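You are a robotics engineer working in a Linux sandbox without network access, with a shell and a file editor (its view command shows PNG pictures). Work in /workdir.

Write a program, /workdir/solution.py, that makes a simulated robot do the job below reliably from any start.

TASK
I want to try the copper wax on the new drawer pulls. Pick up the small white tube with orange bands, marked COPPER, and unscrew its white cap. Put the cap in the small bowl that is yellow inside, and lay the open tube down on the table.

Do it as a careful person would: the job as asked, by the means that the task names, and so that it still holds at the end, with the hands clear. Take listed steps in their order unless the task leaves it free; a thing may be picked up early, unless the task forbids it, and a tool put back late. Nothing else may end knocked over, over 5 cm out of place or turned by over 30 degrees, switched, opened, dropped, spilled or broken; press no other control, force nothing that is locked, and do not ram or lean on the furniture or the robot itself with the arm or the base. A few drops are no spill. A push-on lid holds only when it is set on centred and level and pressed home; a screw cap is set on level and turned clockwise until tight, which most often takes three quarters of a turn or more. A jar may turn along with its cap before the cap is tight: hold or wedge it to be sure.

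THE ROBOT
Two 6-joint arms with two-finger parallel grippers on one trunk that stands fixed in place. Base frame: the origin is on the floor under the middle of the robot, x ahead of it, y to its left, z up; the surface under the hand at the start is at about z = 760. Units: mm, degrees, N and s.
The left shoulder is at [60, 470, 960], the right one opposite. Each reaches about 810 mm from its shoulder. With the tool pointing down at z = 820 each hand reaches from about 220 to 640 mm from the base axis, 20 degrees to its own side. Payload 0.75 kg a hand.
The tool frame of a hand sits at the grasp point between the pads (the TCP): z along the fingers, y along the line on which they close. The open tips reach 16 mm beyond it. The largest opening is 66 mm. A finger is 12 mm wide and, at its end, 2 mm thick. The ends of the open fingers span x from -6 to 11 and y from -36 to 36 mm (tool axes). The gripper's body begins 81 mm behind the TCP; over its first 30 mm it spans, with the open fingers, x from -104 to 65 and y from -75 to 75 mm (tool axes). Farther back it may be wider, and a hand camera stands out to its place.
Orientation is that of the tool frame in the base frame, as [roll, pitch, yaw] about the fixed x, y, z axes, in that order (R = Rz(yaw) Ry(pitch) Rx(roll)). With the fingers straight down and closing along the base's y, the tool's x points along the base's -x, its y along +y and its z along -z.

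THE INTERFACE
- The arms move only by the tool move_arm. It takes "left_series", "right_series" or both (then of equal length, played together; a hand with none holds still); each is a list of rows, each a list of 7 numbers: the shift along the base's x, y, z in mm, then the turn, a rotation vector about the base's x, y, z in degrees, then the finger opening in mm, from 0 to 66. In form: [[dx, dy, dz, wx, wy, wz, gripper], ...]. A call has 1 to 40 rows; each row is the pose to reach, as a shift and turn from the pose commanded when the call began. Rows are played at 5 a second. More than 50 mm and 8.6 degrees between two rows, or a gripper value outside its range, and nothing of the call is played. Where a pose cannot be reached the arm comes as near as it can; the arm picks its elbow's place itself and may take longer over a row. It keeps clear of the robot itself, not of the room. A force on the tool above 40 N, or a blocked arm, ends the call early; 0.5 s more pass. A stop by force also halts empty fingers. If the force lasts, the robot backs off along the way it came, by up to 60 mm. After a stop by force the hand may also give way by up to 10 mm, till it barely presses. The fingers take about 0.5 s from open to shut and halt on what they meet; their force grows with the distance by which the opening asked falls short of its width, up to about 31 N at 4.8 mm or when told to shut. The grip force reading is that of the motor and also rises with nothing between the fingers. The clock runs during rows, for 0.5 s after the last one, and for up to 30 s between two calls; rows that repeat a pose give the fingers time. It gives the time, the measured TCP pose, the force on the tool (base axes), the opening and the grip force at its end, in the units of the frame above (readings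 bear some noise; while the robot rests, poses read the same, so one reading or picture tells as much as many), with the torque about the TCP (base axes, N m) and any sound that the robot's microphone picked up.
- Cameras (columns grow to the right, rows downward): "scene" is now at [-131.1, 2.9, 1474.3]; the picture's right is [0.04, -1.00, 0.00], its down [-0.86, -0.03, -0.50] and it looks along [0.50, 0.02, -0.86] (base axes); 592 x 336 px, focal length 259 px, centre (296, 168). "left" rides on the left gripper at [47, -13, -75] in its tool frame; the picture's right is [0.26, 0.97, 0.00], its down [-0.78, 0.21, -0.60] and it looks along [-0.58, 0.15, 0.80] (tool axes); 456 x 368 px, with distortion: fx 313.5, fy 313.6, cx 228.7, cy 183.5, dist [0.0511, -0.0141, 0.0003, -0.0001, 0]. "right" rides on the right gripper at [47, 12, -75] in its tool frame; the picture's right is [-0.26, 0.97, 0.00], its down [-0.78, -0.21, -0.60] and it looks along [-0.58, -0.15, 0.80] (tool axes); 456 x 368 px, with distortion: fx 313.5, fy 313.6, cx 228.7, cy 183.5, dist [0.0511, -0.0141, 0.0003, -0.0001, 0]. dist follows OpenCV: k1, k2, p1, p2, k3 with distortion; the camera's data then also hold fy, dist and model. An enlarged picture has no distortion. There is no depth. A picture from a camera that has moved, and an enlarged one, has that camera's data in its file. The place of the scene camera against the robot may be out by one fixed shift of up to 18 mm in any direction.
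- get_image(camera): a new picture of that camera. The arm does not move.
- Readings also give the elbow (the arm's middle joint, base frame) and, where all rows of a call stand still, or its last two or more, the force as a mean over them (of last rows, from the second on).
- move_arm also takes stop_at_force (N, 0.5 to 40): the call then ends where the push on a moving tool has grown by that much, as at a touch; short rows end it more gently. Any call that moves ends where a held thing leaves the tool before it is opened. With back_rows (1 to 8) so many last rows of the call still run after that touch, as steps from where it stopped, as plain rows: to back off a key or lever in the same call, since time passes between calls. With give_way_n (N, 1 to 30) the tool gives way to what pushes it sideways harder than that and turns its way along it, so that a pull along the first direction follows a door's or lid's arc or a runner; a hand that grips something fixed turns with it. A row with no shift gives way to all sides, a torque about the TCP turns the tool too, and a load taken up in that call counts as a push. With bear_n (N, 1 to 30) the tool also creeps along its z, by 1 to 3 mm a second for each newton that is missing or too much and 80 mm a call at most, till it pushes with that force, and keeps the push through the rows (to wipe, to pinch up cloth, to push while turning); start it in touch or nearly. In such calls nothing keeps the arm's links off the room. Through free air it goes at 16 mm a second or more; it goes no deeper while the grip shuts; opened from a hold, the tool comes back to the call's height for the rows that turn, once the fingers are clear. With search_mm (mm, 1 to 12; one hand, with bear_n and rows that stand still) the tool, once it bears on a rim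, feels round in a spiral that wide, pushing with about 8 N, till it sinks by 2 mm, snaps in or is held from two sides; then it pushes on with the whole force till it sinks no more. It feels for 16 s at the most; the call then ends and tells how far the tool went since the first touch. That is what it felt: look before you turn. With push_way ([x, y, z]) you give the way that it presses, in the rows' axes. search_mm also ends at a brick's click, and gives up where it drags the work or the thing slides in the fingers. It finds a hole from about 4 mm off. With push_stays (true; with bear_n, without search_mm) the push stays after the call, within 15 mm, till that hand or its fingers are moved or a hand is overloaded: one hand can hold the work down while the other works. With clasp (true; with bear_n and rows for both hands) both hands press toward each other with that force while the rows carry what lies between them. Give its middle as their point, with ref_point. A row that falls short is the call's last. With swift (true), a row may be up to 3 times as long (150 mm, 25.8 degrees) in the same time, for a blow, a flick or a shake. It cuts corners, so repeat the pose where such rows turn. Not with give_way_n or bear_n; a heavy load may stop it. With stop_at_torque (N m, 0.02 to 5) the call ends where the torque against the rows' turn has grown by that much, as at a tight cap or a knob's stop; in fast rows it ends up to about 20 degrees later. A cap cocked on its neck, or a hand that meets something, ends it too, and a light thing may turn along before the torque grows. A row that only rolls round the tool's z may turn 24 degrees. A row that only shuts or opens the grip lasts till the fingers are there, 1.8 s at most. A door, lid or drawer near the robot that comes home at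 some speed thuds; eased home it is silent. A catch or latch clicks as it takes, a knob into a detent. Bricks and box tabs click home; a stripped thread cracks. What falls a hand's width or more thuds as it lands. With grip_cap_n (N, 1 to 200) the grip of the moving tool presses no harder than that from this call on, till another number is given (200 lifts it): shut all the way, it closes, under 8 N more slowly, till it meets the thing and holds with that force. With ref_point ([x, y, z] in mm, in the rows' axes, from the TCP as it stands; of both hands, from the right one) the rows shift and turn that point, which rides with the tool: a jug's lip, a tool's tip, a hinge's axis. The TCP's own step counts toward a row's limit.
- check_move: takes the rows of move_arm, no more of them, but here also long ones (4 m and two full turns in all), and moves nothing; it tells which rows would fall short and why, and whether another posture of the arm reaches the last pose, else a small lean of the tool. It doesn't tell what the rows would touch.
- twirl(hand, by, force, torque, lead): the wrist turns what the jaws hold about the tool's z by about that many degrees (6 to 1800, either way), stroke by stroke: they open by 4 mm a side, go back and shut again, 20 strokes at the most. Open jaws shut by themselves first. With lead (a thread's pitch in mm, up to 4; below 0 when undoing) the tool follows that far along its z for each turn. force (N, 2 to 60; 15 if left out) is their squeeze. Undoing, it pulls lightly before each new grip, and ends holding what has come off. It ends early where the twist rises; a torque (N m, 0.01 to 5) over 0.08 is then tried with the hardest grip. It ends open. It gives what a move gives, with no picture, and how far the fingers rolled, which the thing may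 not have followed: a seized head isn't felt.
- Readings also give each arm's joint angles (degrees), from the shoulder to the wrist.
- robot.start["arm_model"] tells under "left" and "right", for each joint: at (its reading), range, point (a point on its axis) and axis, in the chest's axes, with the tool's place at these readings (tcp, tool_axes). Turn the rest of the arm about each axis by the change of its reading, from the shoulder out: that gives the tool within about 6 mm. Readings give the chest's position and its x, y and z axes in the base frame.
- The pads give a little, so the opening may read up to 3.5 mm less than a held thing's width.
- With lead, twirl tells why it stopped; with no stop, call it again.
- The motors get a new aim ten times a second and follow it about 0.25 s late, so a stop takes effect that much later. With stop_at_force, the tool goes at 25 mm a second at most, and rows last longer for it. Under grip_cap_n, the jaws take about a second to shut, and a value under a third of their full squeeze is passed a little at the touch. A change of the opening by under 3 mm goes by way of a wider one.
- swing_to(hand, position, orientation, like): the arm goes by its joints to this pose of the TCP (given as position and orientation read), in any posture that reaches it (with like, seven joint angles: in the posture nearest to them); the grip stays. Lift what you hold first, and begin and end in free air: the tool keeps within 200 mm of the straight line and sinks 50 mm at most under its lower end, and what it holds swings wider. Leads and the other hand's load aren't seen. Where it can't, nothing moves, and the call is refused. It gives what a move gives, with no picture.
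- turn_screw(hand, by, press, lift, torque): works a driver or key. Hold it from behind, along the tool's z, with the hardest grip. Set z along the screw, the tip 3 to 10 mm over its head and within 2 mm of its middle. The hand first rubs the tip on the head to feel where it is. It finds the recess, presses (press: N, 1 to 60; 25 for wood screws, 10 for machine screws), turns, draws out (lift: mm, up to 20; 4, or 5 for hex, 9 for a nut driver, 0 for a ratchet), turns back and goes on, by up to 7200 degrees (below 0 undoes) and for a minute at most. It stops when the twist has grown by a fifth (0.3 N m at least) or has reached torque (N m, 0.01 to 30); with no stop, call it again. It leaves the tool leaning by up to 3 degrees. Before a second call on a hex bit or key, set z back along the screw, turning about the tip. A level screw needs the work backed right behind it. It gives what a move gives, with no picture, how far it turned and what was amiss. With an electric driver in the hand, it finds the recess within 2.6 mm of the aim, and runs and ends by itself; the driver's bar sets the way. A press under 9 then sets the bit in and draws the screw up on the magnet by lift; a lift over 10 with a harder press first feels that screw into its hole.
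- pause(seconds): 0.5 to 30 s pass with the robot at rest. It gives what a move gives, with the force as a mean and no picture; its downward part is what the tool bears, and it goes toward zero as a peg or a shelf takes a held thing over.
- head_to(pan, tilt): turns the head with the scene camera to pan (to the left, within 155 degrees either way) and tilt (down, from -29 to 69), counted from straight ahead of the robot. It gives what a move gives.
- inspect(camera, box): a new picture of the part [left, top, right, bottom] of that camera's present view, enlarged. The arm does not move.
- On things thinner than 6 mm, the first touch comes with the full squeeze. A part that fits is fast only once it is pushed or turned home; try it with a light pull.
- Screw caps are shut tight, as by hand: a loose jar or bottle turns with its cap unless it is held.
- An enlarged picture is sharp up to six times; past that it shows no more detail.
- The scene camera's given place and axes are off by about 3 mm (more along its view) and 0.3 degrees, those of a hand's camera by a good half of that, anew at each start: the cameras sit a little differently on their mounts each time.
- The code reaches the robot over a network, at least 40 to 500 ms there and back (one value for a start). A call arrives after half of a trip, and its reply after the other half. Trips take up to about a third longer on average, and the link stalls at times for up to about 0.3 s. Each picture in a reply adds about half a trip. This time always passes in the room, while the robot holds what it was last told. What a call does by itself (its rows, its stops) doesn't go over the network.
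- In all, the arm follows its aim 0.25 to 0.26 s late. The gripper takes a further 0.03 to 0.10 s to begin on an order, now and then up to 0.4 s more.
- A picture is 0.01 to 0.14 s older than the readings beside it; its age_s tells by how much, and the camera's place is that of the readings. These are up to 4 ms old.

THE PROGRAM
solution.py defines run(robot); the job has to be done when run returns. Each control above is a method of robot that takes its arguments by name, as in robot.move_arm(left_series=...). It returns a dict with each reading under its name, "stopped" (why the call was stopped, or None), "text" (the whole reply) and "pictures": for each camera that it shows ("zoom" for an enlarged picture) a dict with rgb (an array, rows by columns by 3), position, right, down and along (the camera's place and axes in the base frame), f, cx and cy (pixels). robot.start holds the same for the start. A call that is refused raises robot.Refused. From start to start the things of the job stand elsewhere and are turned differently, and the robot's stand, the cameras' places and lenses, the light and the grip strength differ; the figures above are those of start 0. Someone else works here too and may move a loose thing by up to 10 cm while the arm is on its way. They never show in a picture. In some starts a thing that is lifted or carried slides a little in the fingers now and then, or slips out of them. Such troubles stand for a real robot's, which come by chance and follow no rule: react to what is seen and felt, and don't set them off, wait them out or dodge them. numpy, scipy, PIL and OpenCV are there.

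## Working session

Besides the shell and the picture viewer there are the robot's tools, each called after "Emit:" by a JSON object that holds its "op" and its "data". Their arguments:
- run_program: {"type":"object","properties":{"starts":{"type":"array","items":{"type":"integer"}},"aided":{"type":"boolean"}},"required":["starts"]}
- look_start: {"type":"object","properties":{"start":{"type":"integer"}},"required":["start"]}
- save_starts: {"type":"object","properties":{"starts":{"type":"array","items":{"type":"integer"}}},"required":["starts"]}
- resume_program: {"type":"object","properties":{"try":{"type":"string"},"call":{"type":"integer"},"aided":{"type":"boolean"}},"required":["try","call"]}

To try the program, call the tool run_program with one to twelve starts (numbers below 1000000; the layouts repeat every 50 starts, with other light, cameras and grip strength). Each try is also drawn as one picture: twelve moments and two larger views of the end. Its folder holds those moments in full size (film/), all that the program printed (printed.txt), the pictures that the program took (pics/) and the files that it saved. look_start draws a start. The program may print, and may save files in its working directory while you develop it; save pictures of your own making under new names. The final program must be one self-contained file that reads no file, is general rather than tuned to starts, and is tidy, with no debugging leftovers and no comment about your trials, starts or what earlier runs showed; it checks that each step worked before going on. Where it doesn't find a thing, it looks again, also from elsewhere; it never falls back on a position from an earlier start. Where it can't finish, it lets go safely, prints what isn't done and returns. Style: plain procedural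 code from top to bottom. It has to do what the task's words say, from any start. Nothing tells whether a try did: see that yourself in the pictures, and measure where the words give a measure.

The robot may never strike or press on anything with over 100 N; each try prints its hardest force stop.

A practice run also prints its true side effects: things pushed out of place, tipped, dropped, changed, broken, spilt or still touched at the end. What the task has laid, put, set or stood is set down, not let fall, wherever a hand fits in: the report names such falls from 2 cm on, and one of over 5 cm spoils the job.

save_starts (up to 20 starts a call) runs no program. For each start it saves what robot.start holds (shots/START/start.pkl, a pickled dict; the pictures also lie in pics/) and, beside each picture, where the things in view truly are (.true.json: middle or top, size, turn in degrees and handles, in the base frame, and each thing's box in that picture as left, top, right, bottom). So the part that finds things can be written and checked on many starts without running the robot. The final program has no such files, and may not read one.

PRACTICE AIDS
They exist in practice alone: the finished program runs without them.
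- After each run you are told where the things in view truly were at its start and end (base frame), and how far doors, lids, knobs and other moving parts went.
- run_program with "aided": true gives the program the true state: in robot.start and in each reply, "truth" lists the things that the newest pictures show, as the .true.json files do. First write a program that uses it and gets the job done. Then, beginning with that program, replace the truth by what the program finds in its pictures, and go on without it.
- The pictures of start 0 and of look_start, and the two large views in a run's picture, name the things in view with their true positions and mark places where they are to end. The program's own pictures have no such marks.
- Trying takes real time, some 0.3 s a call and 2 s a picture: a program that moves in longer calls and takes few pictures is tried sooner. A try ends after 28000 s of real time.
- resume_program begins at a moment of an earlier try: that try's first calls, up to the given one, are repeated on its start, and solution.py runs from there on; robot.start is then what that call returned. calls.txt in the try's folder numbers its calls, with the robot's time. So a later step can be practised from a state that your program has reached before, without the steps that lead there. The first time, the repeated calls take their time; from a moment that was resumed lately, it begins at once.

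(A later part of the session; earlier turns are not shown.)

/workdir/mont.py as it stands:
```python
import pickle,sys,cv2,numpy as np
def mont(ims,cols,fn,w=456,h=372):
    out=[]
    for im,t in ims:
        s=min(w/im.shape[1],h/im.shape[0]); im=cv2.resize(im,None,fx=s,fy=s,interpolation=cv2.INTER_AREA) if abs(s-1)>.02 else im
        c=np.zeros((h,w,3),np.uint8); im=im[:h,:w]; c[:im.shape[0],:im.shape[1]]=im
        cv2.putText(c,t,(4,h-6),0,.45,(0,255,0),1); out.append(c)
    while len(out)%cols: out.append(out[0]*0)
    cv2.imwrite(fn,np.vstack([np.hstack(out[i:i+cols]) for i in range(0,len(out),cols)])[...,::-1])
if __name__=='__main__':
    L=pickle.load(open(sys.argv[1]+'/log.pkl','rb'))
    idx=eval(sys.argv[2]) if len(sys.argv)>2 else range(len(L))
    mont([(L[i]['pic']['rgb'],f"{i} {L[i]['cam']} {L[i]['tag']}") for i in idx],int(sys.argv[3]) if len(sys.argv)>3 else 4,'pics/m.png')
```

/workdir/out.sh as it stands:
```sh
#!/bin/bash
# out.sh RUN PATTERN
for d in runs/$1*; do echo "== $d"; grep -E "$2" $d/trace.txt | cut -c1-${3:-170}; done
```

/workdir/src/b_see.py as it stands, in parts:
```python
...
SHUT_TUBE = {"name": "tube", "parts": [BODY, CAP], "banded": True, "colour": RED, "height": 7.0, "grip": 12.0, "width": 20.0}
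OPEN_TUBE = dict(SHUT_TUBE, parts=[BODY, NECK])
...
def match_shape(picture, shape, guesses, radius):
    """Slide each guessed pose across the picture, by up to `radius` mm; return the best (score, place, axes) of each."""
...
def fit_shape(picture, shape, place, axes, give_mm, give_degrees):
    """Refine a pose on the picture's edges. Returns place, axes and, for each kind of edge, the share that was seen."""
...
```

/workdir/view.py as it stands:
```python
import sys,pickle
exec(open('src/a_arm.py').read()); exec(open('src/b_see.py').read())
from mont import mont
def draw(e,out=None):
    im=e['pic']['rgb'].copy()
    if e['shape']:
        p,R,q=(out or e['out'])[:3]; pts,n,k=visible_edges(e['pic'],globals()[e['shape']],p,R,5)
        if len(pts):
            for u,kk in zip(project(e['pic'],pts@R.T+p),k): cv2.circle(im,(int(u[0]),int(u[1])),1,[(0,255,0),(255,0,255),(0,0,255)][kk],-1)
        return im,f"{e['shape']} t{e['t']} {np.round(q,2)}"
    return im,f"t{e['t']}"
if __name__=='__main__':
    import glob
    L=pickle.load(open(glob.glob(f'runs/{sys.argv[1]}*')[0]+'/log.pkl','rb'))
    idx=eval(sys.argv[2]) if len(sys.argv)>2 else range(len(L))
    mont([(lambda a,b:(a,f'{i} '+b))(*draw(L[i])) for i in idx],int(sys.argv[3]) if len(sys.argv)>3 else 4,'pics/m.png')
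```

```bash
cd /workdir && ./out.sh 020_start12 "." 175 | awk '/cap was not found/{n++} n<1' | grep -v "^  see.*SHUT_TUBE.*q \[100" | cut -c1-165 | head -150
```

```text
== runs/020_start12
  see 0 BOWL [437.2 247.7 818.3] ax [ -1.  -0. 100.] d [ 1.4 -5.3 13.3] q [85.  0.  0.] 0.2s
    free_spot [420.6 -59.4 760. ]
    plan_grip ('right', 8.0, (0, 12, -4))
    plan_grip ('right', 8.0, (0, 12, -4))
t=19 right [380.  43. 869.] err [-0.2  0.9  0.3] [-0.1  0.  -0.2] F [-18.3, -25.4, -2.5] open 36.0 0.0 calls 1
    plan_grip ('right', 14.0, (0, 16, -6))
t=22 right [397.  43. 830.] err [0.5 0.5 2.5] [ 0.2 -0.2  0.1] F [-13.4, -16.1, -1.3] open 36.0 0.0 calls 2
t=28 right [401.  41. 803.] err [ 0.4 -0.1 -0.2] [-0.2 -0.1  0. ] F [3.7, 5.3, -0.6] open 36.0 0.0 calls 4
t=37 right [402.  40. 786.] err [1.2 2.1 4.6] [ 0.3 -0.2 -0. ] F [-7.3, -8.8, -1.1] open 36.0 0.1 calls 6
t=43 right [401.  40. 785.] err [2.2 2.7 6.2] [ 0.3 -0.3  0.1] F [-16.7, -20.0, 0.3] open 36.0 0.0 calls 4
t=47 right [402.  40. 785.] err [0.2 1.3 3.1] [ 0.2 -0.   0.1] F [-14.4, -18.1, 0.2] open 36.0 0.1 calls 3
t=55 right [401.  40. 785.] err [-0.3  1.   2. ] [ 0.  -0.   0.5] F [-14.8, -17.0, -0.7] open 36.0 0.0 calls 6
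    set_fingers ('right', 0, 18.0, 18.1, 15.4)
  see 9 TUBE_BODY [409.8  35.8 771.5] ax [-71.  70.  11.] d [ 1.2  0.9 -1.2] q [70.  0. 94.] 2.8s
    check_held True right [-14.3  -0.6  13.2] [98.3  4.3 17.6] [  4.2 -99.9   0.9]
t=61 right [402.  42. 850.] err [  0.7   0.  -52.7] [-0.3  0.  -0. ] F [9.7, 11.5, 1.9] open 0.2 0.1 calls 1
Trouble: the right hand was stopped: stopped in row 4 (right hand): the held thing left the tool; the commanded pose is now the measured one
   STOCK t 60.9 on the tube {'left': None, 'right': 'tube'}
    set_fingers ('right', 36, None, 36.1, 0.0)
t=67 right [407.  32. 827.] err [1.9 4.  7.7] [ 0.4 -0.4  0.4] F [-2.1, -3.1, -8.0] open 36.1 0.0 calls 1
t=73 right [ 300. -400. 1000.] err [ 3.9  4.8 15.9] [1.6 0.1 0.5] F [10.8, 4.2, 4.3] open 36.1 0.1 calls 1
  see 12 BOWL [437.2 247.7 818.3] ax [ -1.  -0. 100.] d [ 1.4 -5.1 13.3] q [85.  0.  0.] 0.2s
    free_spot [420.6 -59.4 760. ]
    plan_grip ('right', 8.0, (0, 12, -4))
    plan_grip ('right', 8.0, (0, 12, -4))
t=88 right [383.  47. 869.] err [ 3.2  4.2 16.6] [ 1.4 -1.4 -0. ] F [-18.4, -25.5, -3.3] open 36.1 0.0 calls 1
    plan_grip ('right', 16.0, (0, 12, -8))
t=94 right [396.  48. 830.] err [1.8 3.1 7.3] [ 1.  -0.5  0. ] F [-6.8, -9.7, -3.5] open 36.1 0.1 calls 4
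t=103 right [401.  45. 803.] err [ 2.5  3.2 10.7] [ 0.5 -0.3  0.2] F [1.1, 4.9, -2.0] open 36.1 0.1 calls 6
t=105 right [403.  48. 843.] err [3.2 2.9 5.6] [ 0.2 -0.3 -0.2] F [0.7, 2.4, -6.2] open 36.1 0.0 calls 1
t=109 right [394.  45. 828.] err [-0.3  2.3  5.2] [ 0.3 -0.4 -0.1] F [-9.9, -12.1, -4.4] open 36.1 0.1 calls 3
t=115 right [400.  44. 803.] err [-0.5 -1.4 -2.9] [-0.4 -0.   0. ] F [15.7, 21.6, -3.2] open 36.1 0.2 calls 4
t=123 right [403.  43. 786.] err [-1.8 -2.6 -5.7] [-0.3 -0.  -0. ] F [16.8, 22.2, -1.1] open 35.8 0.0 calls 6
t=130 right [402.  43. 786.] err [-0.7 -1.6 -4.1] [-0.5  0.2 -0.1] F [14.1, 16.3, -1.2] open 36.0 0.0 calls 5
t=139 right [403.  43. 786.] err [-0.  -0.8 -2.2] [-0.2 -0.2  0. ] F [13.1, 17.2, -1.6] open 36.0 0.0 calls 6
    set_fingers ('right', 0, 18.0, 19.5, 16.0)
  see 22 TUBE_BODY [410.4  37.3 772.1] ax [-70.  70.  10.] d [ 0.4  0.2 -0.9] q [72.  0. 97.] 1.1s
    check_held True right [-12.2  -0.1  10.8] [99.4  1.4 10.6] [  4.  -96.9 -24.2]
t=146 right [402.  43. 850.] err [ 1.9  0.  -3.7] [-0.6 -0.  -0.1] F [-1.8, -2.8, -7.6] open 18.8 15.7 calls 1
  see 23 TUBE_BODY [412.2  37.3 832.7] ax [-70.  71.   8.] d [-0.1  0.1 -0.7] q [69.  0. 94.] 0.9s
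    check_held True right [-12.2  -0.2  11.5] [99.3  1.4 11.8] [  4.9 -95.2 -30.1]
  see 24 TUBE_BODY [412.7  37.1 831.9] ax [-70.  71.   7.] d [ 0.5 -0.2 -0.8] q [69.  0. 96.] 1.1s
    check_held True right [-12.9  -0.1  12.2] [99.1  0.7 13.4] [  4.7 -95.3 -29.8]
t=152 right [421. -59. 870.] err [ 1.   2.2 -5.5] [-0.7  0.4 -1.8] F [16.5, 8.2, -5.6] open 18.7 15.0 calls 2
  see 25 TUBE_BODY [419.6 -54.  850.4] ax [-28.  46.  84.] d [ 0.8 -0.8  3. ] q [71.  0. 91.] 0.7s
    check_held True right [-10.7   0.1   9.9] [99.6  0.5  8.8] [  3.6 -93.8 -34.6]
t=159 left [385.   3. 908.] err [ 3.1 -0.8  1.1] [0.1 0.1 0.2] F [-6.5, 8.3, -3.4] open 36.1 0.0 calls 2
  see 26 SHUT_TUBE [421.  -43.3 842.2] ax [-24.  43.  87.] d [ 1.4 10.7 -8.2] q [73. 91. 77.] 1.2s
t=164 left [406. -15. 899.] err [-0.4 -0.2  0.3] [ 0.2 -0.1  0. ] F [-6.7, 9.8, -3.6] open 36.1 0.0 calls 3
  see 27 SHUT_TUBE [420.3 -42.9 844.9] ax [-24.  43.  87.] d [-0.7  0.4  2.7] q [ 95. 100.  83.] 0.3s
t=166 left [409. -22. 888.] err [ 0.8 -0.1  0.7] [ 0.  -0.2  0.2] F [-9.8, 11.3, -3.7] open 36.1 0.0 calls 2
  see 28 SHUT_TUBE [421.2 -43.6 845.2] ax [-24.  43.  87.] d [ 0.9 -0.7  0.3] q [95. 95. 84.] 0.4s
    set_fingers ('left', 0, 200.0, 13.9, 27.9)
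    set_fingers ('right', 0, 6.0, 18.5, 6.6)
  see 29 TUBE_BODY [416.6 -50.3 846.6] ax [-29.  38.  88.] d [-1.4  1.8 -6.9] q [73.  0. 79.] 1.0s
    check_held True right [-15.8  -0.   15. ] [99.9 -3.8  1.9] [ -2.7 -90.5 -42.4]
t=186 left [408. -18. 899.] err [-1.3  0.8 -7.1] [ 0.4  0.3 -0.1] F [17.6, -23.3, -6.9] open 13.8 28.2 calls 1
  see 30 TUBE_BODY [413.3 -46.1 849.8] ax [-28.  40.  87.] d [ 0.3 -0.3  1.3] q [77.  0. 80.] 0.7s
    check_held True right [-14.8   0.1  14.1] [99.9 -2.7  3.6] [ -1.  -90.8 -41.9]
    cap_comes_away False
    set_fingers ('left', 30, None, 30.0, 0.1)
t=199 left [410. -22. 888.] err [0.1 0.2 0.8] [ 0.3 -0.  -0.2] F [5.5, -5.1, -2.4] open 30.0 0.2 calls 3
Trouble: the left hand does not see the tube where it should be
   STOCK t 198.8 on the tube {'left': 'tube', 'right': 'tube'}
    set_fingers ('left', 36, None, 36.0, 0.0)
t=206 left [401.  -8. 920.] err [ 0.1 -1.1  2. ] [-0.   0.1  0.1] F [11.6, -17.0, -3.0] open 36.0 0.0 calls 1
t=211 left [ 300.  400. 1000.] err [ 2.7  0.1 -0.5] [-0.4 -0.4 -0.5] F [11.4, -3.6, 1.8] open 36.0 0.0 calls 1
t=213 right [ 421. -190.  870.] err [-3.   2.1  0.9] [-0.   0.2 -1.1] F [13.6, 5.5, -9.4] open 18.2 5.1 calls 1
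  see 34 TUBE_BODY [ 415.1 -184.5  849.5] ax [-24.  38.  89.] d [ 0.4 -1.4 -1.8] q [72.  0. 75.] 0.9s
    check_held True right [-17.1  -0.3  13.6] [100.   -1.1  -0.8] [ -1.3 -91.  -41.5]
  capfit 35 [ 70. 100.  58.]
  capfit 36 [69. 33. 63.]
    check_cap on the tube
  see 37 BOWL [437.2 247.7 818.3] ax [ -1.  -0. 100.] d [ 1.8 -4.6 13.3] q [85.  0.  0.] 0.2s
  see 38 TUBE_BODY [ 415.  -184.8  850.2] ax [-24.  38.  89.] d [-0.  -0.3  0.7] q [71.  0. 73.] 1.0s
    check_held True right [-16.5  -0.5  13. ] [100.   -1.3  -0.9] [ -1.5 -90.9 -41.7]
t=221 right [421. -59. 870.] err [0.9 1.2 2.3] [-0.2  0.2 -0.8] F [5.1, 0.9, -0.8] open 17.7 3.9 calls 2
  see 39 TUBE_BODY [420.6 -57.8 846. ] ax [-29.  46.  84.] d [ 0.2 -0.  -5.2] q [75.  0. 68.] 0.8s
  see 40 TUBE_BODY [424.1 -62.3 844.3] ax [-17.  33.  93.] d [ 3.8 -4.5 -6.9] q [83.  0. 47.] 1.2s
    check_held False right [-16.5  -0.5  13. ] [100.   -1.3  -0.9] [ -1.5 -90.9 -41.7]
t=229 left [383.   0. 906.] err [-1.8  1.5 -0.6] [0.2 0.3 0.2] F [-0.9, 3.4, -2.9] open 36.0 0.0 calls 2
  see 41 SHUT_TUBE [421.4 -45.  839.7] ax [-23.  41.  88.] d [  1.1  12.8 -11.5] q [ 90. 100.  96.] 2.9s
t=235 left [406. -18. 898.] err [ 0.1 -1.1  2.8] [-0.   0.2 -0.1] F [-9.2, 10.1, -3.6] open 36.0 0.0 calls 3
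  see 42 SHUT_TUBE [421.6 -46.  842.4] ax [-22.  41.  88.] d [ 0.2 -1.   2.7] q [ 92. 100.  93.] 0.3s
t=238 left [411. -26. 886.] err [0.4 0.5 0.7] [ 0.1  0.1 -0.3] F [-8.5, 10.7, -4.5] open 36.0 0.0 calls 2
  see 43 SHUT_TUBE [421.9 -46.6 843.1] ax [-22.  41.  89.] d [ 0.3 -0.6  0.7] q [99. 95. 95.] 0.2s
    set_fingers ('left', 0, 200.0, 14.2, 27.4)
Trouble: the left hand was stopped: stopped in row 8 (right hand): the held thing left the tool; the commanded pose is now the measured one
   STOCK t 246.5 on the tube {'left': 'tube', 'right': 'tube'}
    set_fingers ('right', 36, None, 36.0, 0.0)
t=252 right [438. -82. 895.] err [ 0.4  1.1 -4.7] [-0.4  0.4 -0.2] F [-0.5, 1.2, -8.0] open 36.0 0.0 calls 1
t=257 right [ 300. -400. 1000.] err [0.1 3.2 6.3] [0.7 1.7 0.9] F [11.5, 5.0, 3.5] open 36.0 0.0 calls 1
  see 46 TUBE_BODY [426.2 -45.9 825.8] ax [-38.  49.  78.] d [  4.7  -3.3 -18.2] q [58.  0.  0.] 0.9s
  see 47 TUBE_BODY [407.9 -21.1 861.1] ax [-44.  53.  72.] d [-13.6  21.5  17. ] q [83.  0.  0.] 1.4s
    check_held False left [-0.9 -0.5 50. ] [   0.1   -0.3 -100. ] [-50.1 -86.5   0.2]
t=265 left [421. 190. 870.] err [ 3.5 -3.3 14.5] [ 0.7 -1.8  0.2] F [13.6, -9.7, -0.4] open 14.1 28.0 calls 1
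  see 48 BOWL [431.6 245.5 824.4] ax [15.  3. 99.] d [-5.2 -9.5 19.4] q [55.  0.  0.] 0.4s
t=270 left [405. 276. 909.] err [ 4.1 -2.2 13.2] [ 1.3 -1.2 -0.3] F [2.2, -0.6, 1.3] open 0.0 21.9 calls 1
Trouble: the left hand was stopped: stopped in row 9 (left hand): the held thing left the tool; the commanded pose is now the measured one
   STOCK t 269.6 off {'left': 'cap', 'right': None}
    set_fingers ('left', 36, None, 35.9, 0.1)
t=276 left [408. 273. 957.] err [ 1.7 -1.3  4.1] [-0.9 -0.8  0.2] F [0.0, 0.6, -8.2] open 35.9 0.0 calls 1
t=278 left [ 300.  400. 1000.] err [ 2.5 -2.2  4. ] [-0.3 -1.2 -0. ] F [12.2, -5.0, 2.4] open 35.9 0.0 calls 1
  see 51 BOWL [437.5 250.9 818.5] ax [ -1.  -0. 100.] d [ 1.3 -5.1 13.5] q [85.  0.  0.] 0.3s
  see 52 LOOSE_CAP [642.  172.  774.7] ax [13. 99.  1.] d [ 8.5 15.1  7.7] q [22.  0.  0.] 1.3s
  see 53 LOOSE_CAP [198.1  25.7 763.6] ax [ -6. 100.   5.] d [-4.5 -0.  -3.4] q [23.  0.  0.] 1.8s
  see 54 LOOSE_CAP [592.8 -28.8 751.5] ax [ 5. 99.  9.] d [-10.5   7.4 -15.5] q [47.  0.  0.] 1.4s
  see 55 LOOSE_CAP [611.5 -70.7 764.1] ax [21. 98.  0.] d [-1.7  0.5 -2.9] q [37.  0.  0.] 1.2s
  see 56 LOOSE_CAP [198.  108.1 763.8] ax [-7. 99.  8.] d [-4.2 -6.9 -3.2] q [36.  0.  0.] 1.0s
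  see 57 LOOSE_CAP [569.5  -2.9 763.4] ax [-94.  34.  -5.] d [-5.2  1.8 -3.6] q [39.  0.  0.] 1.5s
t=294 left [378. 294. 960.] err [1.5 1.4 3. ] [-0.5 -0.7  0.4] F [-11.4, 6.9, -2.1] open 35.9 0.0 calls 1
  see 58 LOOSE_CAP [652.9 149.  755.5] ax [23. 97. -8.] d [  0.9 -10.3 -11.5] q [39.  0.  0.] 1.8s
  see 59 LOOSE_CAP [589.9 144.9 768.5] ax [ 62.  78. -10.] d [  2.4 -18.1   1.5] q [42.  0.  0.] 1.5s
  see 60 LOOSE_CAP [592.4 142.3 765.5] ax [54. 84.  1.] d [-14.4   0.6  -1.5] q [43.  0.  0.] 1.7s
  see 61 LOOSE_CAP [633.7 141.3 765.6] ax [-77.  63.   8.] d [-5.4 19.  -1.4] q [33.  0.  0.] 1.1s
t=304 left [ 300.  400. 1000.] err [1.8 0.2 3.7] [-0.1 -0.5 -0.1] F [11.8, -4.2, 1.5] open 35.9 0.1 calls 1
t=308 left [370.  82. 960.] err [2.  1.2 1.5] [-0.6 -0.1  0.1] F [-13.3, 17.7, -4.9] open 35.9 0.1 calls 1
  see 62 LOOSE_CAP [635.  171.1 771.6] ax [-90.  44.   1.] d [-8.3  1.5  4.6] q [18.  0.  0.] 1.0s
  see 63 LOOSE_CAP [595.2 -13.1 776.6] ax [23. 97.  7.] d [-5.4  2.   9.6] q [21.  0.  0.] 1.4s
  see 64 LOOSE_CAP [ 654.6 -336.9  775. ] ax [89. 45.  8.] d [ -5.6 -12.6   8. ] q [39.  0.  0.] 2.0s
  see 65 LOOSE_CAP [600.4 -90.6 749.5] ax [-14.  99.   1.] d [ 13.2  -4.  -17.5] q [45.  0.  0.] 1.3s
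  see 66 LOOSE_CAP [645.4 -54.8 768.9] ax [-10. 100.  -0.] d [-5.1 16.   1.9] q [28.  0.  0.] 1.5s
  see 67 LOOSE_CAP [ 637.7 -164.1  775. ] ax [-11.  99.  -2.] d [-1.6 -6.8  8. ] q [40.  0.  0.] 1.2s
  see 68 LOOSE_CAP [539.9 106.4 772. ] ax [-39.  87. -30.] d [11.6  4.3  5. ] q [27.  0.  0.] 1.2s
  see 69 LOOSE_CAP [644.5 -53.3 769.4] ax [  9.  98. -16.] d [-9.  -7.   2.4] q [30.  0.  0.] 1.2s
t=326 left [ 300.  400. 1000.] err [ 0.3 -2.9  3.5] [-0.  -0.3 -0.4] F [10.7, -4.6, 4.8] open 35.9 0.1 calls 1
t=329 right [ 361. -194.  960.] err [-0.4  3.7 -0.3] [-1.2  2.6  0.6] F [-10.8, -10.3, -1.9] open 36.0 0.0 calls 1
  see 70 LOOSE_CAP [603.7 142.8 751. ] ax [-47.  88.  -8.] d [  6.1  11.4 -16. ] q [48.  0.  0.] 1.2s
  see 71 LOOSE_CAP [613.1 110.1 768.3] ax [-94.  35.   2.] d [-15.1  -4.3   1.3] q [27.  0.  0.] 1.3s
  see 72 LOOSE_CAP [613.2 158.6 758.3] ax [69. 72. -5.] d [-13.  -11.7  -8.7] q [27.  0.  0.] 1.3s
  see 73 LOOSE_CAP [596.1 132.9 759.3] ax [-54.  84.  -2.] d [16.2 -3.  -7.7] q [36.  0.  0.] 1.4s
  see 74 LOOSE_CAP [407.2 -91.9 775.7] ax [-80.  60.  -1.] d [ 8.4 11.6  8.7] q [26.  0.  0.] 1.2s
  see 75 LOOSE_CAP [608.8 105.4 772.1] ax [-94.  35.   1.] d [-4.6  1.1  5.1] q [27.  0.  0.] 1.3s
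t=341 right [ 300. -400. 1000.] err [-0.6  3.5  4.5] [0.3 2.  0.6] F [11.0, 5.1, 1.4] open 36.0 0.1 calls 1
  see 76 LOOSE_CAP [632.8 152.1 765.2] ax [18. 98. -2.] d [-0.5 -1.3 -1.8] q [33.  0.  0.] 1.1s
  see 77 LOOSE_CAP [590.4 -31.  754.7] ax [10. 99. -8.] d [-13.5   5.6 -12.3] q [54.  0.  0.] 1.2s
  see 78 LOOSE_CAP [196.4 109.5 767.3] ax [ -5. 100.   6.] d [-4.9 17.7  0.3] q [26.  0.  0.] 1.4s
  see 79 LOOSE_CAP [612.9 -71.1 763.2] ax [27. 96. -5.] d [-0.7  0.8 -3.8] q [39.  0.  0.] 1.2s
  see 80 LOOSE_CAP [197.5 123.8 765. ] ax [  5. 100.  -5.] d [-3.9 -4.9 -2. ] q [36.  0.  0.] 1.5s
  see 81 LOOSE_CAP [198.  -36.8 764. ] ax [ -3. 100.   2.] d [-3.3 -2.  -3. ] q [36.  0.  0.] 1.2s
  see 82 LOOSE_CAP [609.6 -92.5 761.4] ax [100.   1.  -0.] d [-3.9  7.4 -5.6] q [35.  0.  0.] 1.2s
  see 83 LOOSE_CAP [639.5 160.8 768.6] ax [82. 58.  2.] d [7.2 3.2 1.6] q [20.  0.  0.] 1.1s
  see 84 LOOSE_CAP [593.8 -27.1 749.9] ax [ -5. 100.   6.] d [ -9.1   9.  -17.1] q [59.  0.  0.] 1.1s
  see 85 LOOSE_CAP [198.1  73.8 763. ] ax [ -5. 100.   6.] d [-2.9  7.6 -4. ] q [25.  0.  0.] 1.1s
  see 86 LOOSE_CAP [201.5  91.7 781.1] ax [100.   1.  -4.] d [ 0.2 -8.1 14.1] q [41.  0.  0.] 1.4s
  see 87 LOOSE_CAP [611.9 -64.7 764.5] ax [48. 88. -4.] d [-1.6  6.5 -2.5] q [30.  0.  0.] 1.0s
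  see 88 LOOSE_CAP [204.6 -66.7 770.7] ax [  5. 100.  -6.] d [ 3.5 -3.2  3.7] q [34.  0.  0.] 1.6s
```

View /workdir/runs/020_start12/film.png

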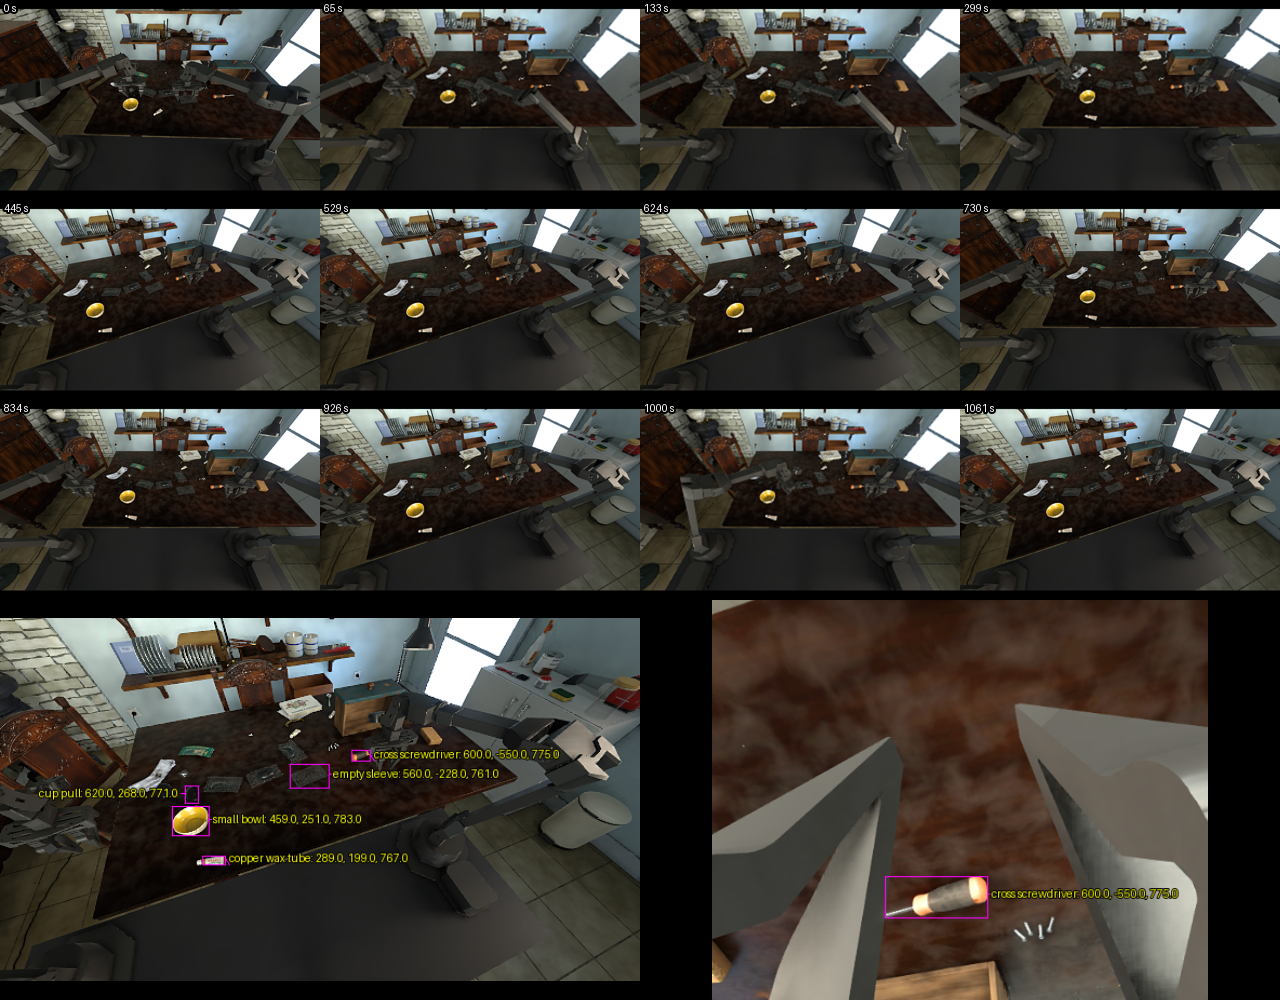

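```bash
cd /workdir && ./out.sh 020_start1/ "." >/dev/null 2>&1; grep -E "Trouble|check_held|set_fingers \('(right|left)', 0|plan_grip|^t=.* 850\.\]|^t=.* 7[78][0-9]\.\]" runs/020_start1/trace.txt | cut -c1-150 | head -75; echo; grep -B4 "Trouble" runs/020_start3/trace.txt runs/020_start8/trace.txt -h | cut -c1-170; sed -n '/t=115/,/t=146/p' runs/020_start12/trace.txt | cut -c1-150
```

```text
    plan_grip ('right', 4.0, (0, 4, 0))
    plan_grip ('right', 4.0, (0, 4, 0))
    plan_grip ('right', 8.0, (0, 12, -4))
t=26 right [507. -71. 779.] err [-0.1 -0.5 -0.4] [ 0.  -0.1 -0.1] F [15.0, 10.6, -1.6] open 36.4 0.1 calls 2
    set_fingers ('right', 0, 18.0, 20.8, 15.9)
    check_held True right [-10.    0.8   6.7] [99.1  0.9 13. ] [  1.4 -99.9  -3.8]
t=33 right [505. -73. 850.] err [ 1.  -0.5 -1.7] [-0.4  0.1 -0.1] F [7.5, 5.2, 2.1] open 0.0 13.8 calls 1
Trouble: the right hand was stopped: stopped in row 10 (right hand): the held thing left the tool; the commanded pose is now the measured one
    plan_grip ('right', 0.0, (0, 12, 0))
    plan_grip ('right', 0.0, (0, 12, 0))
    plan_grip ('right', 6.0, (0, 8, -2))
t=70 right [522. -91. 779.] err [-0.4  0.2 -0. ] [0.1 0.  0.2] F [13.2, 9.4, -2.2] open 36.0 0.2 calls 3
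    set_fingers ('right', 0, 18.0, 19.7, 16.1)
    check_held True right [-12.1   0.6   9. ] [99.7  0.   7.8] [  1.9 -97.1 -23.7]
t=76 right [519. -92. 850.] err [  1.    1.2 -14.5] [-0.1  0.2 -0.2] F [9.9, 6.6, 3.5] open 0.0 0.0 calls 1
Trouble: the right hand was stopped: stopped in row 9 (right hand): the held thing left the tool; the commanded pose is now the measured one
    plan_grip ('right', 0.0, (0, 12, 0))
    plan_grip ('right', 0.0, (0, 12, 0))
    plan_grip ('right', 0.0, (0, 12, 0))
t=117 right [516. -97. 779.] err [-0.8  0.8  2.3] [-0.1 -0.1 -0.1] F [-14.8, -10.7, -2.2] open 36.1 0.0 calls 6
    set_fingers ('right', 0, 18.0, 20.3, 15.7)
    check_held True right [-13.2   0.6   9.9] [99.1 -0.6 13.7] [ -1.4 -99.9   5.3]
t=124 right [513. -98. 850.] err [ 1.1 -0.3  1.5] [-0.2 -0.1 -0.2] F [10.0, 6.2, 1.8] open 0.2 16.1 calls 1
Trouble: the right hand was stopped: stopped in row 9 (right hand): the held thing left the tool; the commanded pose is now the measured one
    plan_grip ('right', inf, None)
    plan_grip ('left', inf, None)
    plan_grip ('right', 3.0, (0, -12, 0))
    plan_grip ('right', 3.0, (0, -12, 0))
    plan_grip ('right', 4.0, (0, -16, 0))
t=167 right [520. -37. 780.] err [0.8 1.  2.5] [ 0.1  0.  -0.4] F [-7.6, -7.4, -0.1] open 36.0 0.0 calls 3
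    set_fingers ('right', 0, 18.0, 19.1, 15.3)
    check_held True right [-15.1  -0.9  25. ] [ 95.7   0.6 -29.1] [ -9.9 -93.4 -34.3]
t=173 right [521. -36. 850.] err [ 1.1  0.9 -3.1] [-0.3  0.4 -0.1] F [8.2, 9.2, -6.6] open 18.9 14.3 calls 1
    check_held True right [-16.3  -1.1  27.2] [ 96.5   0.5 -26.3] [-10.  -91.8 -38.3]
t=176 right [399. -86. 850.] err [118.5  52.4  11.4] [ 1.1 -4.2 -0.3] F [-10.5, -11.3, 2.4] open 18.9 14.2 calls 1
Trouble: the right hand was stopped: stopped in row 3 (right hand): the force on the tool passed its limit at 40 N (the readings are from after the st
    check_held True right [-16.4  -1.3  28.7] [ 96.4  -1.5 -26.6] [-14.2 -87.3 -46.7]
    check_held True right [-16.5  -1.8  28.9] [ 96.4  -1.6 -26.5] [-14.3 -87.3 -46.5]
t=188 right [399. -87. 850.] err [ 1.3 -1.3 -3.8] [-0.6 -0.8 -0.5] F [-11.2, -15.9, 0.2] open 18.3 15.0 calls 1
    check_held True right [-16.9  -1.5  28.8] [ 96.4  -1.7 -26.5] [-14.4 -87.2 -46.8]
Trouble: the tube sat badly in the hand
    plan_grip ('right', 0.0, (0, 12, 0))
    plan_grip ('right', 0.0, (0, 12, 0))
    plan_grip ('right', 0.0, (0, 12, 0))
t=239 right [406. -86. 780.] err [-0.3 -0.4 -0.5] [-0.   0.2  0.2] F [-4.7, -4.3, 0.7] open 36.2 0.1 calls 3
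    set_fingers ('right', 0, 18.0, 19.3, 16.2)
    check_held True right [-12.3   0.8   8.8] [99.  -0.6 14.3] [  4.  -94.8 -31.5]
t=245 right [406. -86. 850.] err [ 0.3 -1.3 -2. ] [-0.6  0.1 -0.3] F [-5.9, -5.9, -0.8] open 0.1 21.6 calls 1
Trouble: the right hand was stopped: stopped in row 9 (right hand): the held thing left the tool; the commanded pose is now the measured one
    plan_grip ('right', 0.0, (0, 12, 0))
    plan_grip ('right', 0.0, (0, 12, 0))
    plan_grip ('right', 0.0, (0, 12, 0))
t=281 right [417. -83. 780.] err [-0.6 -0.8 -0.9] [-0.2 -0.1  0.1] F [3.6, 2.7, -1.1] open 35.9 0.1 calls 3
    set_fingers ('right', 0, 18.0, 19.3, 15.7)
    check_held True right [-14.2   0.4   7.9] [98.4 -2.8 17.5] [  3.4 -93.9 -34.2]
t=288 right [415. -84. 850.] err [ 0.5 -0.9 -1.6] [-0.4 -0.   0.1] F [-8.7, -8.5, -1.7] open 0.0 1.6 calls 1
Trouble: the right hand was stopped: stopped in row 9 (right hand): the held thing left the tool; the commanded pose is now the measured one
    plan_grip ('right', 0.0, (0, 12, 0))
    plan_grip ('right', 0.0, (0, 12, 0))
    plan_grip ('right', 0.0, (0, 12, 0))
t=327 right [ 426. -103.  780.] err [1.4 0.9 0.1] [ 0.3 -0.3 -0.2] F [4.1, 3.6, -1.1] open 36.2 0.0 calls 6
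    set_fingers ('right', 0, 18.0, 19.7, 16.5)
    check_held True right [-11.7   0.8   8.9] [98.8  0.1 15.5] [ -4.3 -96.   27.6]
t=333 right [ 427. -103.  850.] err [ 0.3  0.5 -5.8] [-0.6  0.6  0.1] F [-1.9, -2.1, -9.1] open 19.5 16.4 calls 1
    check_held True right [-11.5   0.7   9. ] [98.8  0.2 15.3] [ -4.1 -96.   27.7]
    check_held True right [-11.5   0.8   8.5] [98.8  0.2 15.4] [ -4.2 -95.9  28. ]
    check_held True right [-11.6   0.7   9.7] [98.9  0.  15.1] [ -5.3 -93.6  34.8]
    set_fingers ('left', 0, 200.0, 13.8, 27.4)
    set_fingers ('right', 0, 6.0, 19.2, 5.8)
    check_held True right [-11.6   0.5  10. ] [99.1  0.1 13.6] [ -5.3 -91.8  39.3]
    check_held True right [-11.9   0.6   9.7] [98.7  0.5 16.3] [ -6.  -91.8  39.2]
    set_fingers ('left', 0, 200.0, 14.1, 27.1)
    set_fingers ('right', 0, 6.0, 19.2, 6.5)
    check_held True right [-12.2   0.9  10.3] [99.7 -2.3  7.3] [ -5.4 -88.5  46.2]
    check_held True right [-12.3   1.    9.9] [99.2 -1.9 12.7] [ -7.5 -88.7  45.7]

    set_fingers ('right', 0, 18.0, 20.7, 15.9)
  see 6 TUBE_BODY [416.7 -25.2 766.2] ax [-76.  64.  11.] d [1.4 0.9 0.1] q [77.  0. 97.] 1.0s
    check_held True right [-12.5   0.8   8.5] [99.5  0.4  9.5] [ -0.3 -99.7   7.6]
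t=37 right [408. -19. 850.] err [ 0.5 -0.2 -2.1] [-0.3 -0.  -0.1] F [9.3, 11.1, 2.7] open 0.1 4.9 calls 1
Trouble: the right hand was stopped: stopped in row 10 (right hand): the held thing left the tool; the commanded pose is now the measured one
--
    check_held True right [-11.1  -0.2  10.6] [99.3  0.2 12.2] [ -0.8 -99.7   7.6]
  see 9 TUBE_BODY [461.3 -19.5 834.4] ax [-71.  69.   9.] d [0.  0.1 0.4] q [76.  0. 99.] 2.2s
    check_held True right [-11.   -0.1  10.1] [99.3  0.1 12.2] [ -0.7 -99.7   7.2]
t=39 right [421. -59. 870.] err [ 29.8  43.9 -17.6] [-33.9 -32.3   9.7] F [-24.4, -23.8, -1.2] open 20.7 16.7 calls 1
Trouble: the right hand was stopped: stopped in row 3 (right hand): the force on the tool passed its limit at 40 N (the readings are from after the stop); the commanded p
t=115 right [400.  44. 803.] err [-0.5 -1.4 -2.9] [-0.4 -0.   0. ] F [15.7, 21.6, -3.2] open 36.1 0.2 calls 4
  see 18 SHUT_TUBE [410.5  37.9 773.3] ax [-70.  70.  12.] d [-0.9 -0.6 -0.9] q [100. 100.  98.] 0.7s
t=123 right [403.  43. 786.] err [-1.8 -2.6 -5.7] [-0.3 -0.  -0. ] F [16.8, 22.2, -1.1] open 35.8 0.0 calls 6
  see 19 SHUT_TUBE [409.8  37.1 773.1] ax [-70.  70.  12.] d [-0.7 -0.8 -0.2] q [100. 100.  98.] 0.8s
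t=130 right [402.  43. 786.] err [-0.7 -1.6 -4.1] [-0.5  0.2 -0.1] F [14.1, 16.3, -1.2] open 36.0 0.0 calls 5
  see 20 SHUT_TUBE [410.3  37.1 773. ] ax [-70.  70.  12.] d [ 0.5  0.  -0.1] q [100. 100.  98.] 0.9s
t=139 right [403.  43. 786.] err [-0.  -0.8 -2.2] [-0.2 -0.2  0. ] F [13.1, 17.2, -1.6] open 36.0 0.0 calls 6
  see 21 SHUT_TUBE [410.   37.2 773. ] ax [-70.  70.  12.] d [-0.3  0.1  0. ] q [100. 100.  98.] 0.5s
    set_fingers ('right', 0, 18.0, 19.5, 16.0)
  see 22 TUBE_BODY [410.4  37.3 772.1] ax [-70.  70.  10.] d [ 0.4  0.2 -0.9] q [72.  0. 97.] 1.1s
    check_held True right [-12.2  -0.1  10.8] [99.4  1.4 10.6] [  4.  -96.9 -24.2]
t=146 right [402.  43. 850.] err [ 1.9  0.  -3.7] [-0.6 -0.  -0.1] F [-1.8, -2.8, -7.6] open 18.8 15.7 calls 1
```

```bash
cd /workdir && for s in 1 3 8; do echo == $s; grep -A5 "Trouble: the right hand was stopped" runs/020_start$s/trace.txt | grep "^t=" | cut -c1-100; done; python3 - <<'E'
import glob,pickle,os
os.chdir('/workdir')
exec(open('view.py').read().split("if __name__")[0])
ims=[]
L=pickle.load(open('runs/020_start12/log.pkl','rb')); ims+=[draw(L[i]) for i in (22,25,28,29,31,40,45,46)]
L=pickle.load(open('runs/020_start1/log.pkl','rb')); k=[i for i,e in enumerate(L) if 160<e['t']<190]; ims+=[draw(L[i]) for i in k[:4]]
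mont(ims,4,'pics/m.png')
E
```

```text
== 1
t=39 right [507. -82. 882.] err [2.  2.1 7.5] [ 0.6 -0.5 -0.2] F [-2.2, 0.4, -9.5] open 36.0 0.0 cal
t=44 right [ 300. -400. 1000.] err [ 3.6  2.3 14.4] [1.5 0.1 0.3] F [13.2, 5.0, 5.5] open 36.0 0.0 c
t=81 right [519. -98. 870.] err [ 0.9  2.2 -2.5] [-0.1  0.3  0.3] F [6.2, 4.2, -6.3] open 36.1 0.0 c
t=86 right [ 300. -400. 1000.] err [5.7 3.8 8.6] [1.  1.1 0.3] F [13.4, 5.1, 3.3] open 36.1 0.0 call
t=130 right [ 511. -109.  887.] err [-0.3  2.9 -0.1] [-0.1  0.   0.2] F [17.3, 12.7, -4.7] open 36.0
t=134 right [ 300. -400. 1000.] err [ 4.7  3.  11.3] [ 1.   0.8 -0. ] F [11.9, 4.3, 5.2] open 36.0 0
t=181 right [ 421. -190.  870.] err [ 2.8  0.2 -3.1] [-0.6 -0.4 -0.5] F [13.3, 12.7, -3.0] open 18.3
t=251 right [413. -86. 882.] err [-0.3  0.4 -1.4] [-0.3 -0.1  0.2] F [-1.2, -0.8, -9.0] open 35.9 0.
t=294 right [423. -86. 883.] err [ 0.1  1.1 -3.4] [-0.5  0.4  0.2] F [-4.2, -3.7, -7.9] open 36.2 0.
== 3
t=44 right [414. -24. 882.] err [ 3.3  2.6 11.4] [ 0.8 -1.   0. ] F [11.6, 13.2, -3.4] open 36.0 0.1
t=49 right [ 300. -400. 1000.] err [ 3.   4.2 13.5] [1.4 0.3 0.4] F [10.9, 3.8, 4.3] open 36.0 0.2 c
== 8
t=44 right [ 421. -190.  870.] err [2.8 4.5 5.6] [ 0.4 -0.8 -0.1] F [18.2, 11.6, -3.2] open 20.7 16.
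```

View /workdir/pics/m.png

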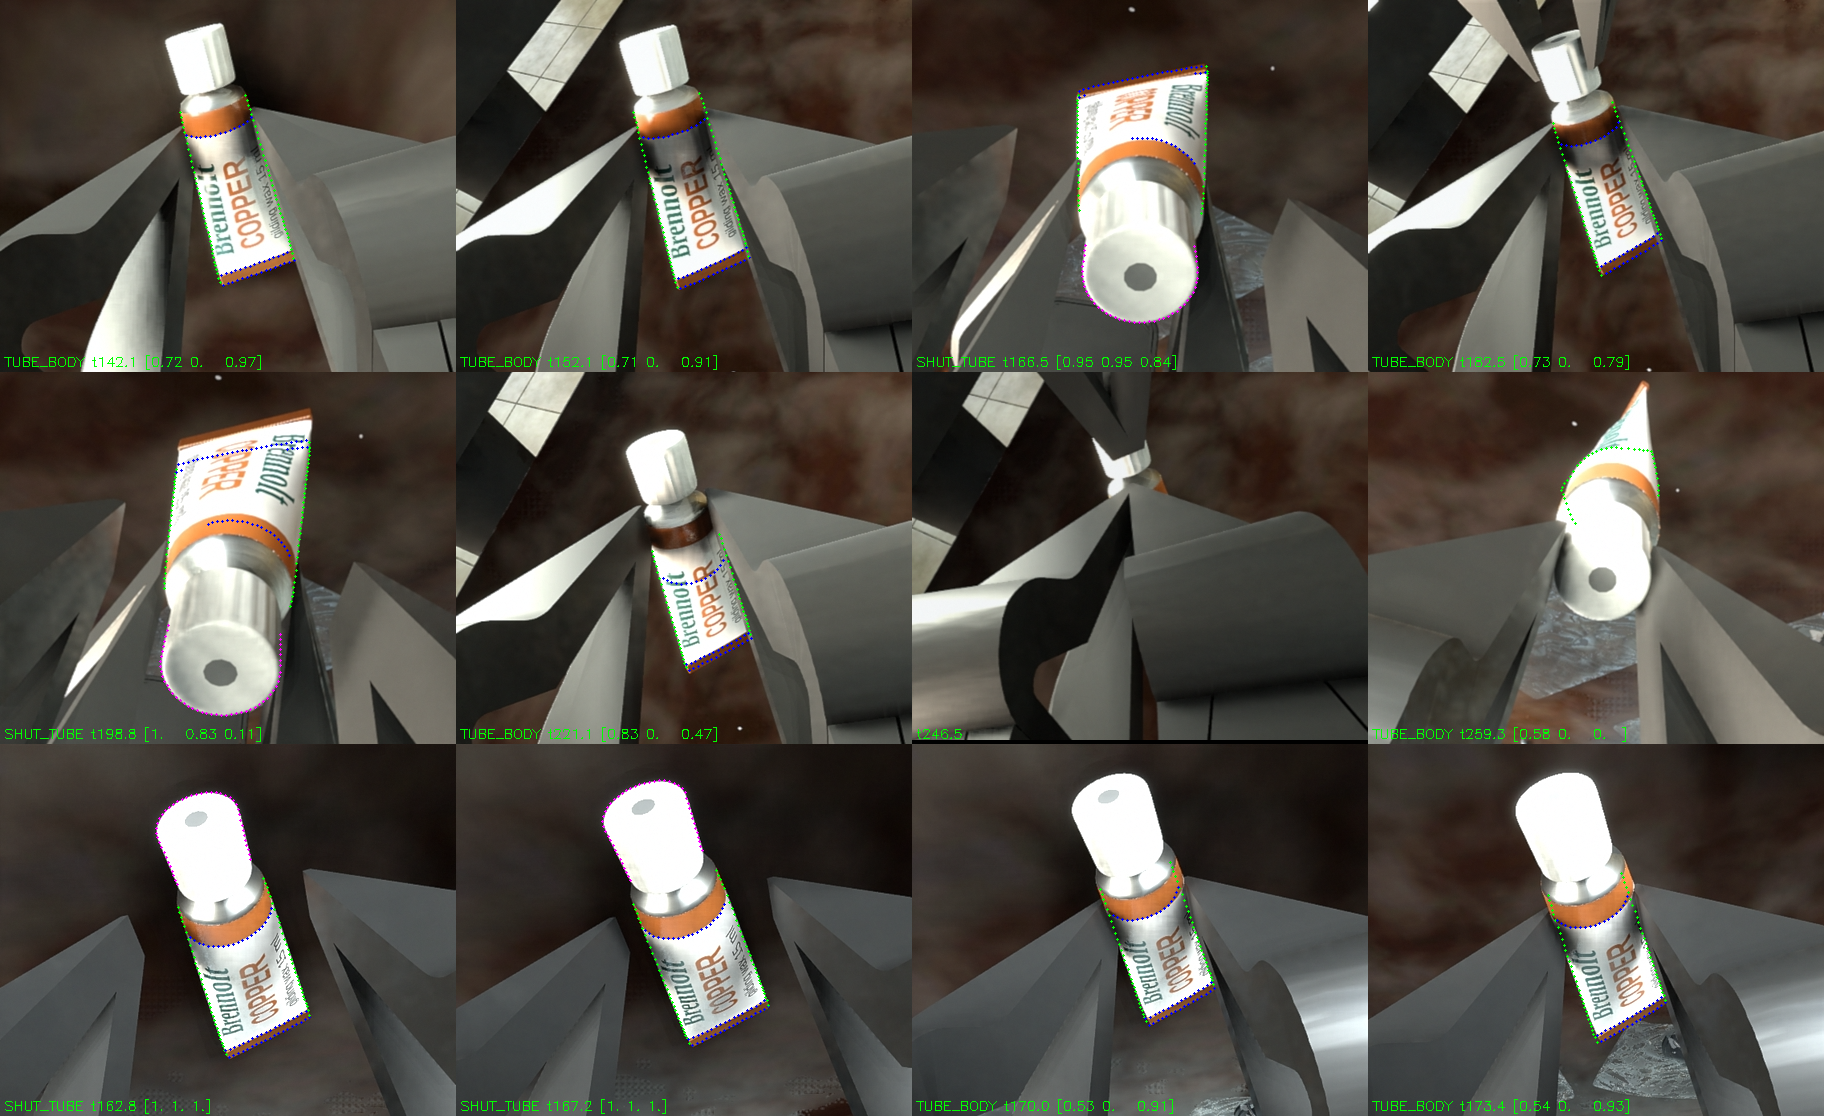

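```bash
cd /workdir
cat > t5.py <<'E'
import glob,pickle,sys
from multiprocessing import Pool
exec(open('view.py').read().split("if __name__")[0])
raw=channels
def norm(picture,shape,blur):
    rgb=gaussian_filter(picture["rgb"].astype(np.float32),(blur,blur,0))
    return rgb[...,shape["colour"]], K*(rgb[...,0]-rgb[...,2])/(rgb[...,0]+rgb[...,2]+C)
def loc(picture,shape,guesses,radius,gm,gd,prior):
    starts=[m[1:] for m in match_shape(picture,shape,guesses,radius)[:3-prior]]+guesses[:prior]
    return max([fit_shape(picture,shape,p,a,gm,gd) for p,a in starts],key=lambda f:sum(f[2]))
def one(a):
    global channels,K,C
    f,i=a; L=pickle.load(open(f,'rb')); out=[]
    for i in range(len(L)):
        e=L[i]
        if e['shape']!='TUBE_BODY' or len(e['guesses'])>3: continue
        opened=any(x['shape']=='LOOSE_CAP' for x in L[:i]) or any(x['shape']=='OPEN_TUBE' and x['out'][2][1]>L[j-1]['out'][2][1] for j,x in enumerate(L[:i]))
        sh=OPEN_TUBE if opened else SHUT_TUBE; r=[]
        for ch,K,C,s,pr in ((raw,0,0,sh,0),(raw,0,0,sh,1),(norm,350,80,sh,1),(norm,300,40,sh,1)):
            channels=ch; o=loc(e['pic'],s,e['guesses'],25,10,5,pr); r.append([*o[2],np.linalg.norm(o[0]-e['guesses'][0][0])])
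        out.append((f[5:-8],i,r))
    return out
if __name__=='__main__':
    with Pool(6) as p: R=sum(p.map(one,[(f,0) for f in sorted(glob.glob('runs/020*/log.pkl'))]),[])
    A=np.array([r[2] for r in R]); np.set_printoptions(precision=2,suppress=True,linewidth=200)
    print(len(A)); print(A.mean(0)); print('band<.8',(A[:,:,2]<.8).sum(0),'moved>4',(A[:,:,3]>4).sum(0))
    for r in R:
        a=np.array(r[2])
        if a[2,2]<.8: print(r[0],r[1],a[:,2],a[:,3])
E
nproc; time python3 t5.py
```

```text
2
140
[[0.69 0.69 0.91 1.73]
 [0.69 0.68 0.91 1.7 ]
 [0.69 0.69 0.94 2.04]
 [0.69 0.68 0.94 1.87]]
band<.8 [17 18  8 11] moved>4 [12 12 16 13]
020_start1 89 [0.61 0.65 0.53 0.59] [0.38 0.38 0.41 3.31]
020_start12 46 [0.46 0.17 0.13 0.22] [10.58  5.4   5.02  6.16]
020_start3 23 [0.95 0.95 0.77 0.77] [0.39 0.39 2.88 2.78]
020_start3 27 [0.68 0.69 0.35 0.67] [ 0.7   0.81 13.66  0.71]
020_start3 29 [0.67 0.67 0.34 0.67] [ 0.38  0.38 13.61  0.73]
020_start3 37 [0.61 0.61 0.63 0.63] [3.37 3.37 3.45 3.45]
020_start8 32 [0.52 0.52 0.58 0.61] [0.74 0.74 3.75 3.74]
020_start9 17 [0.92 0.92 0.69 0.69] [3.77 3.77 2.66 2.81]
real	4m14.363s
user	8m4.782s
sys	0m7.904s
```

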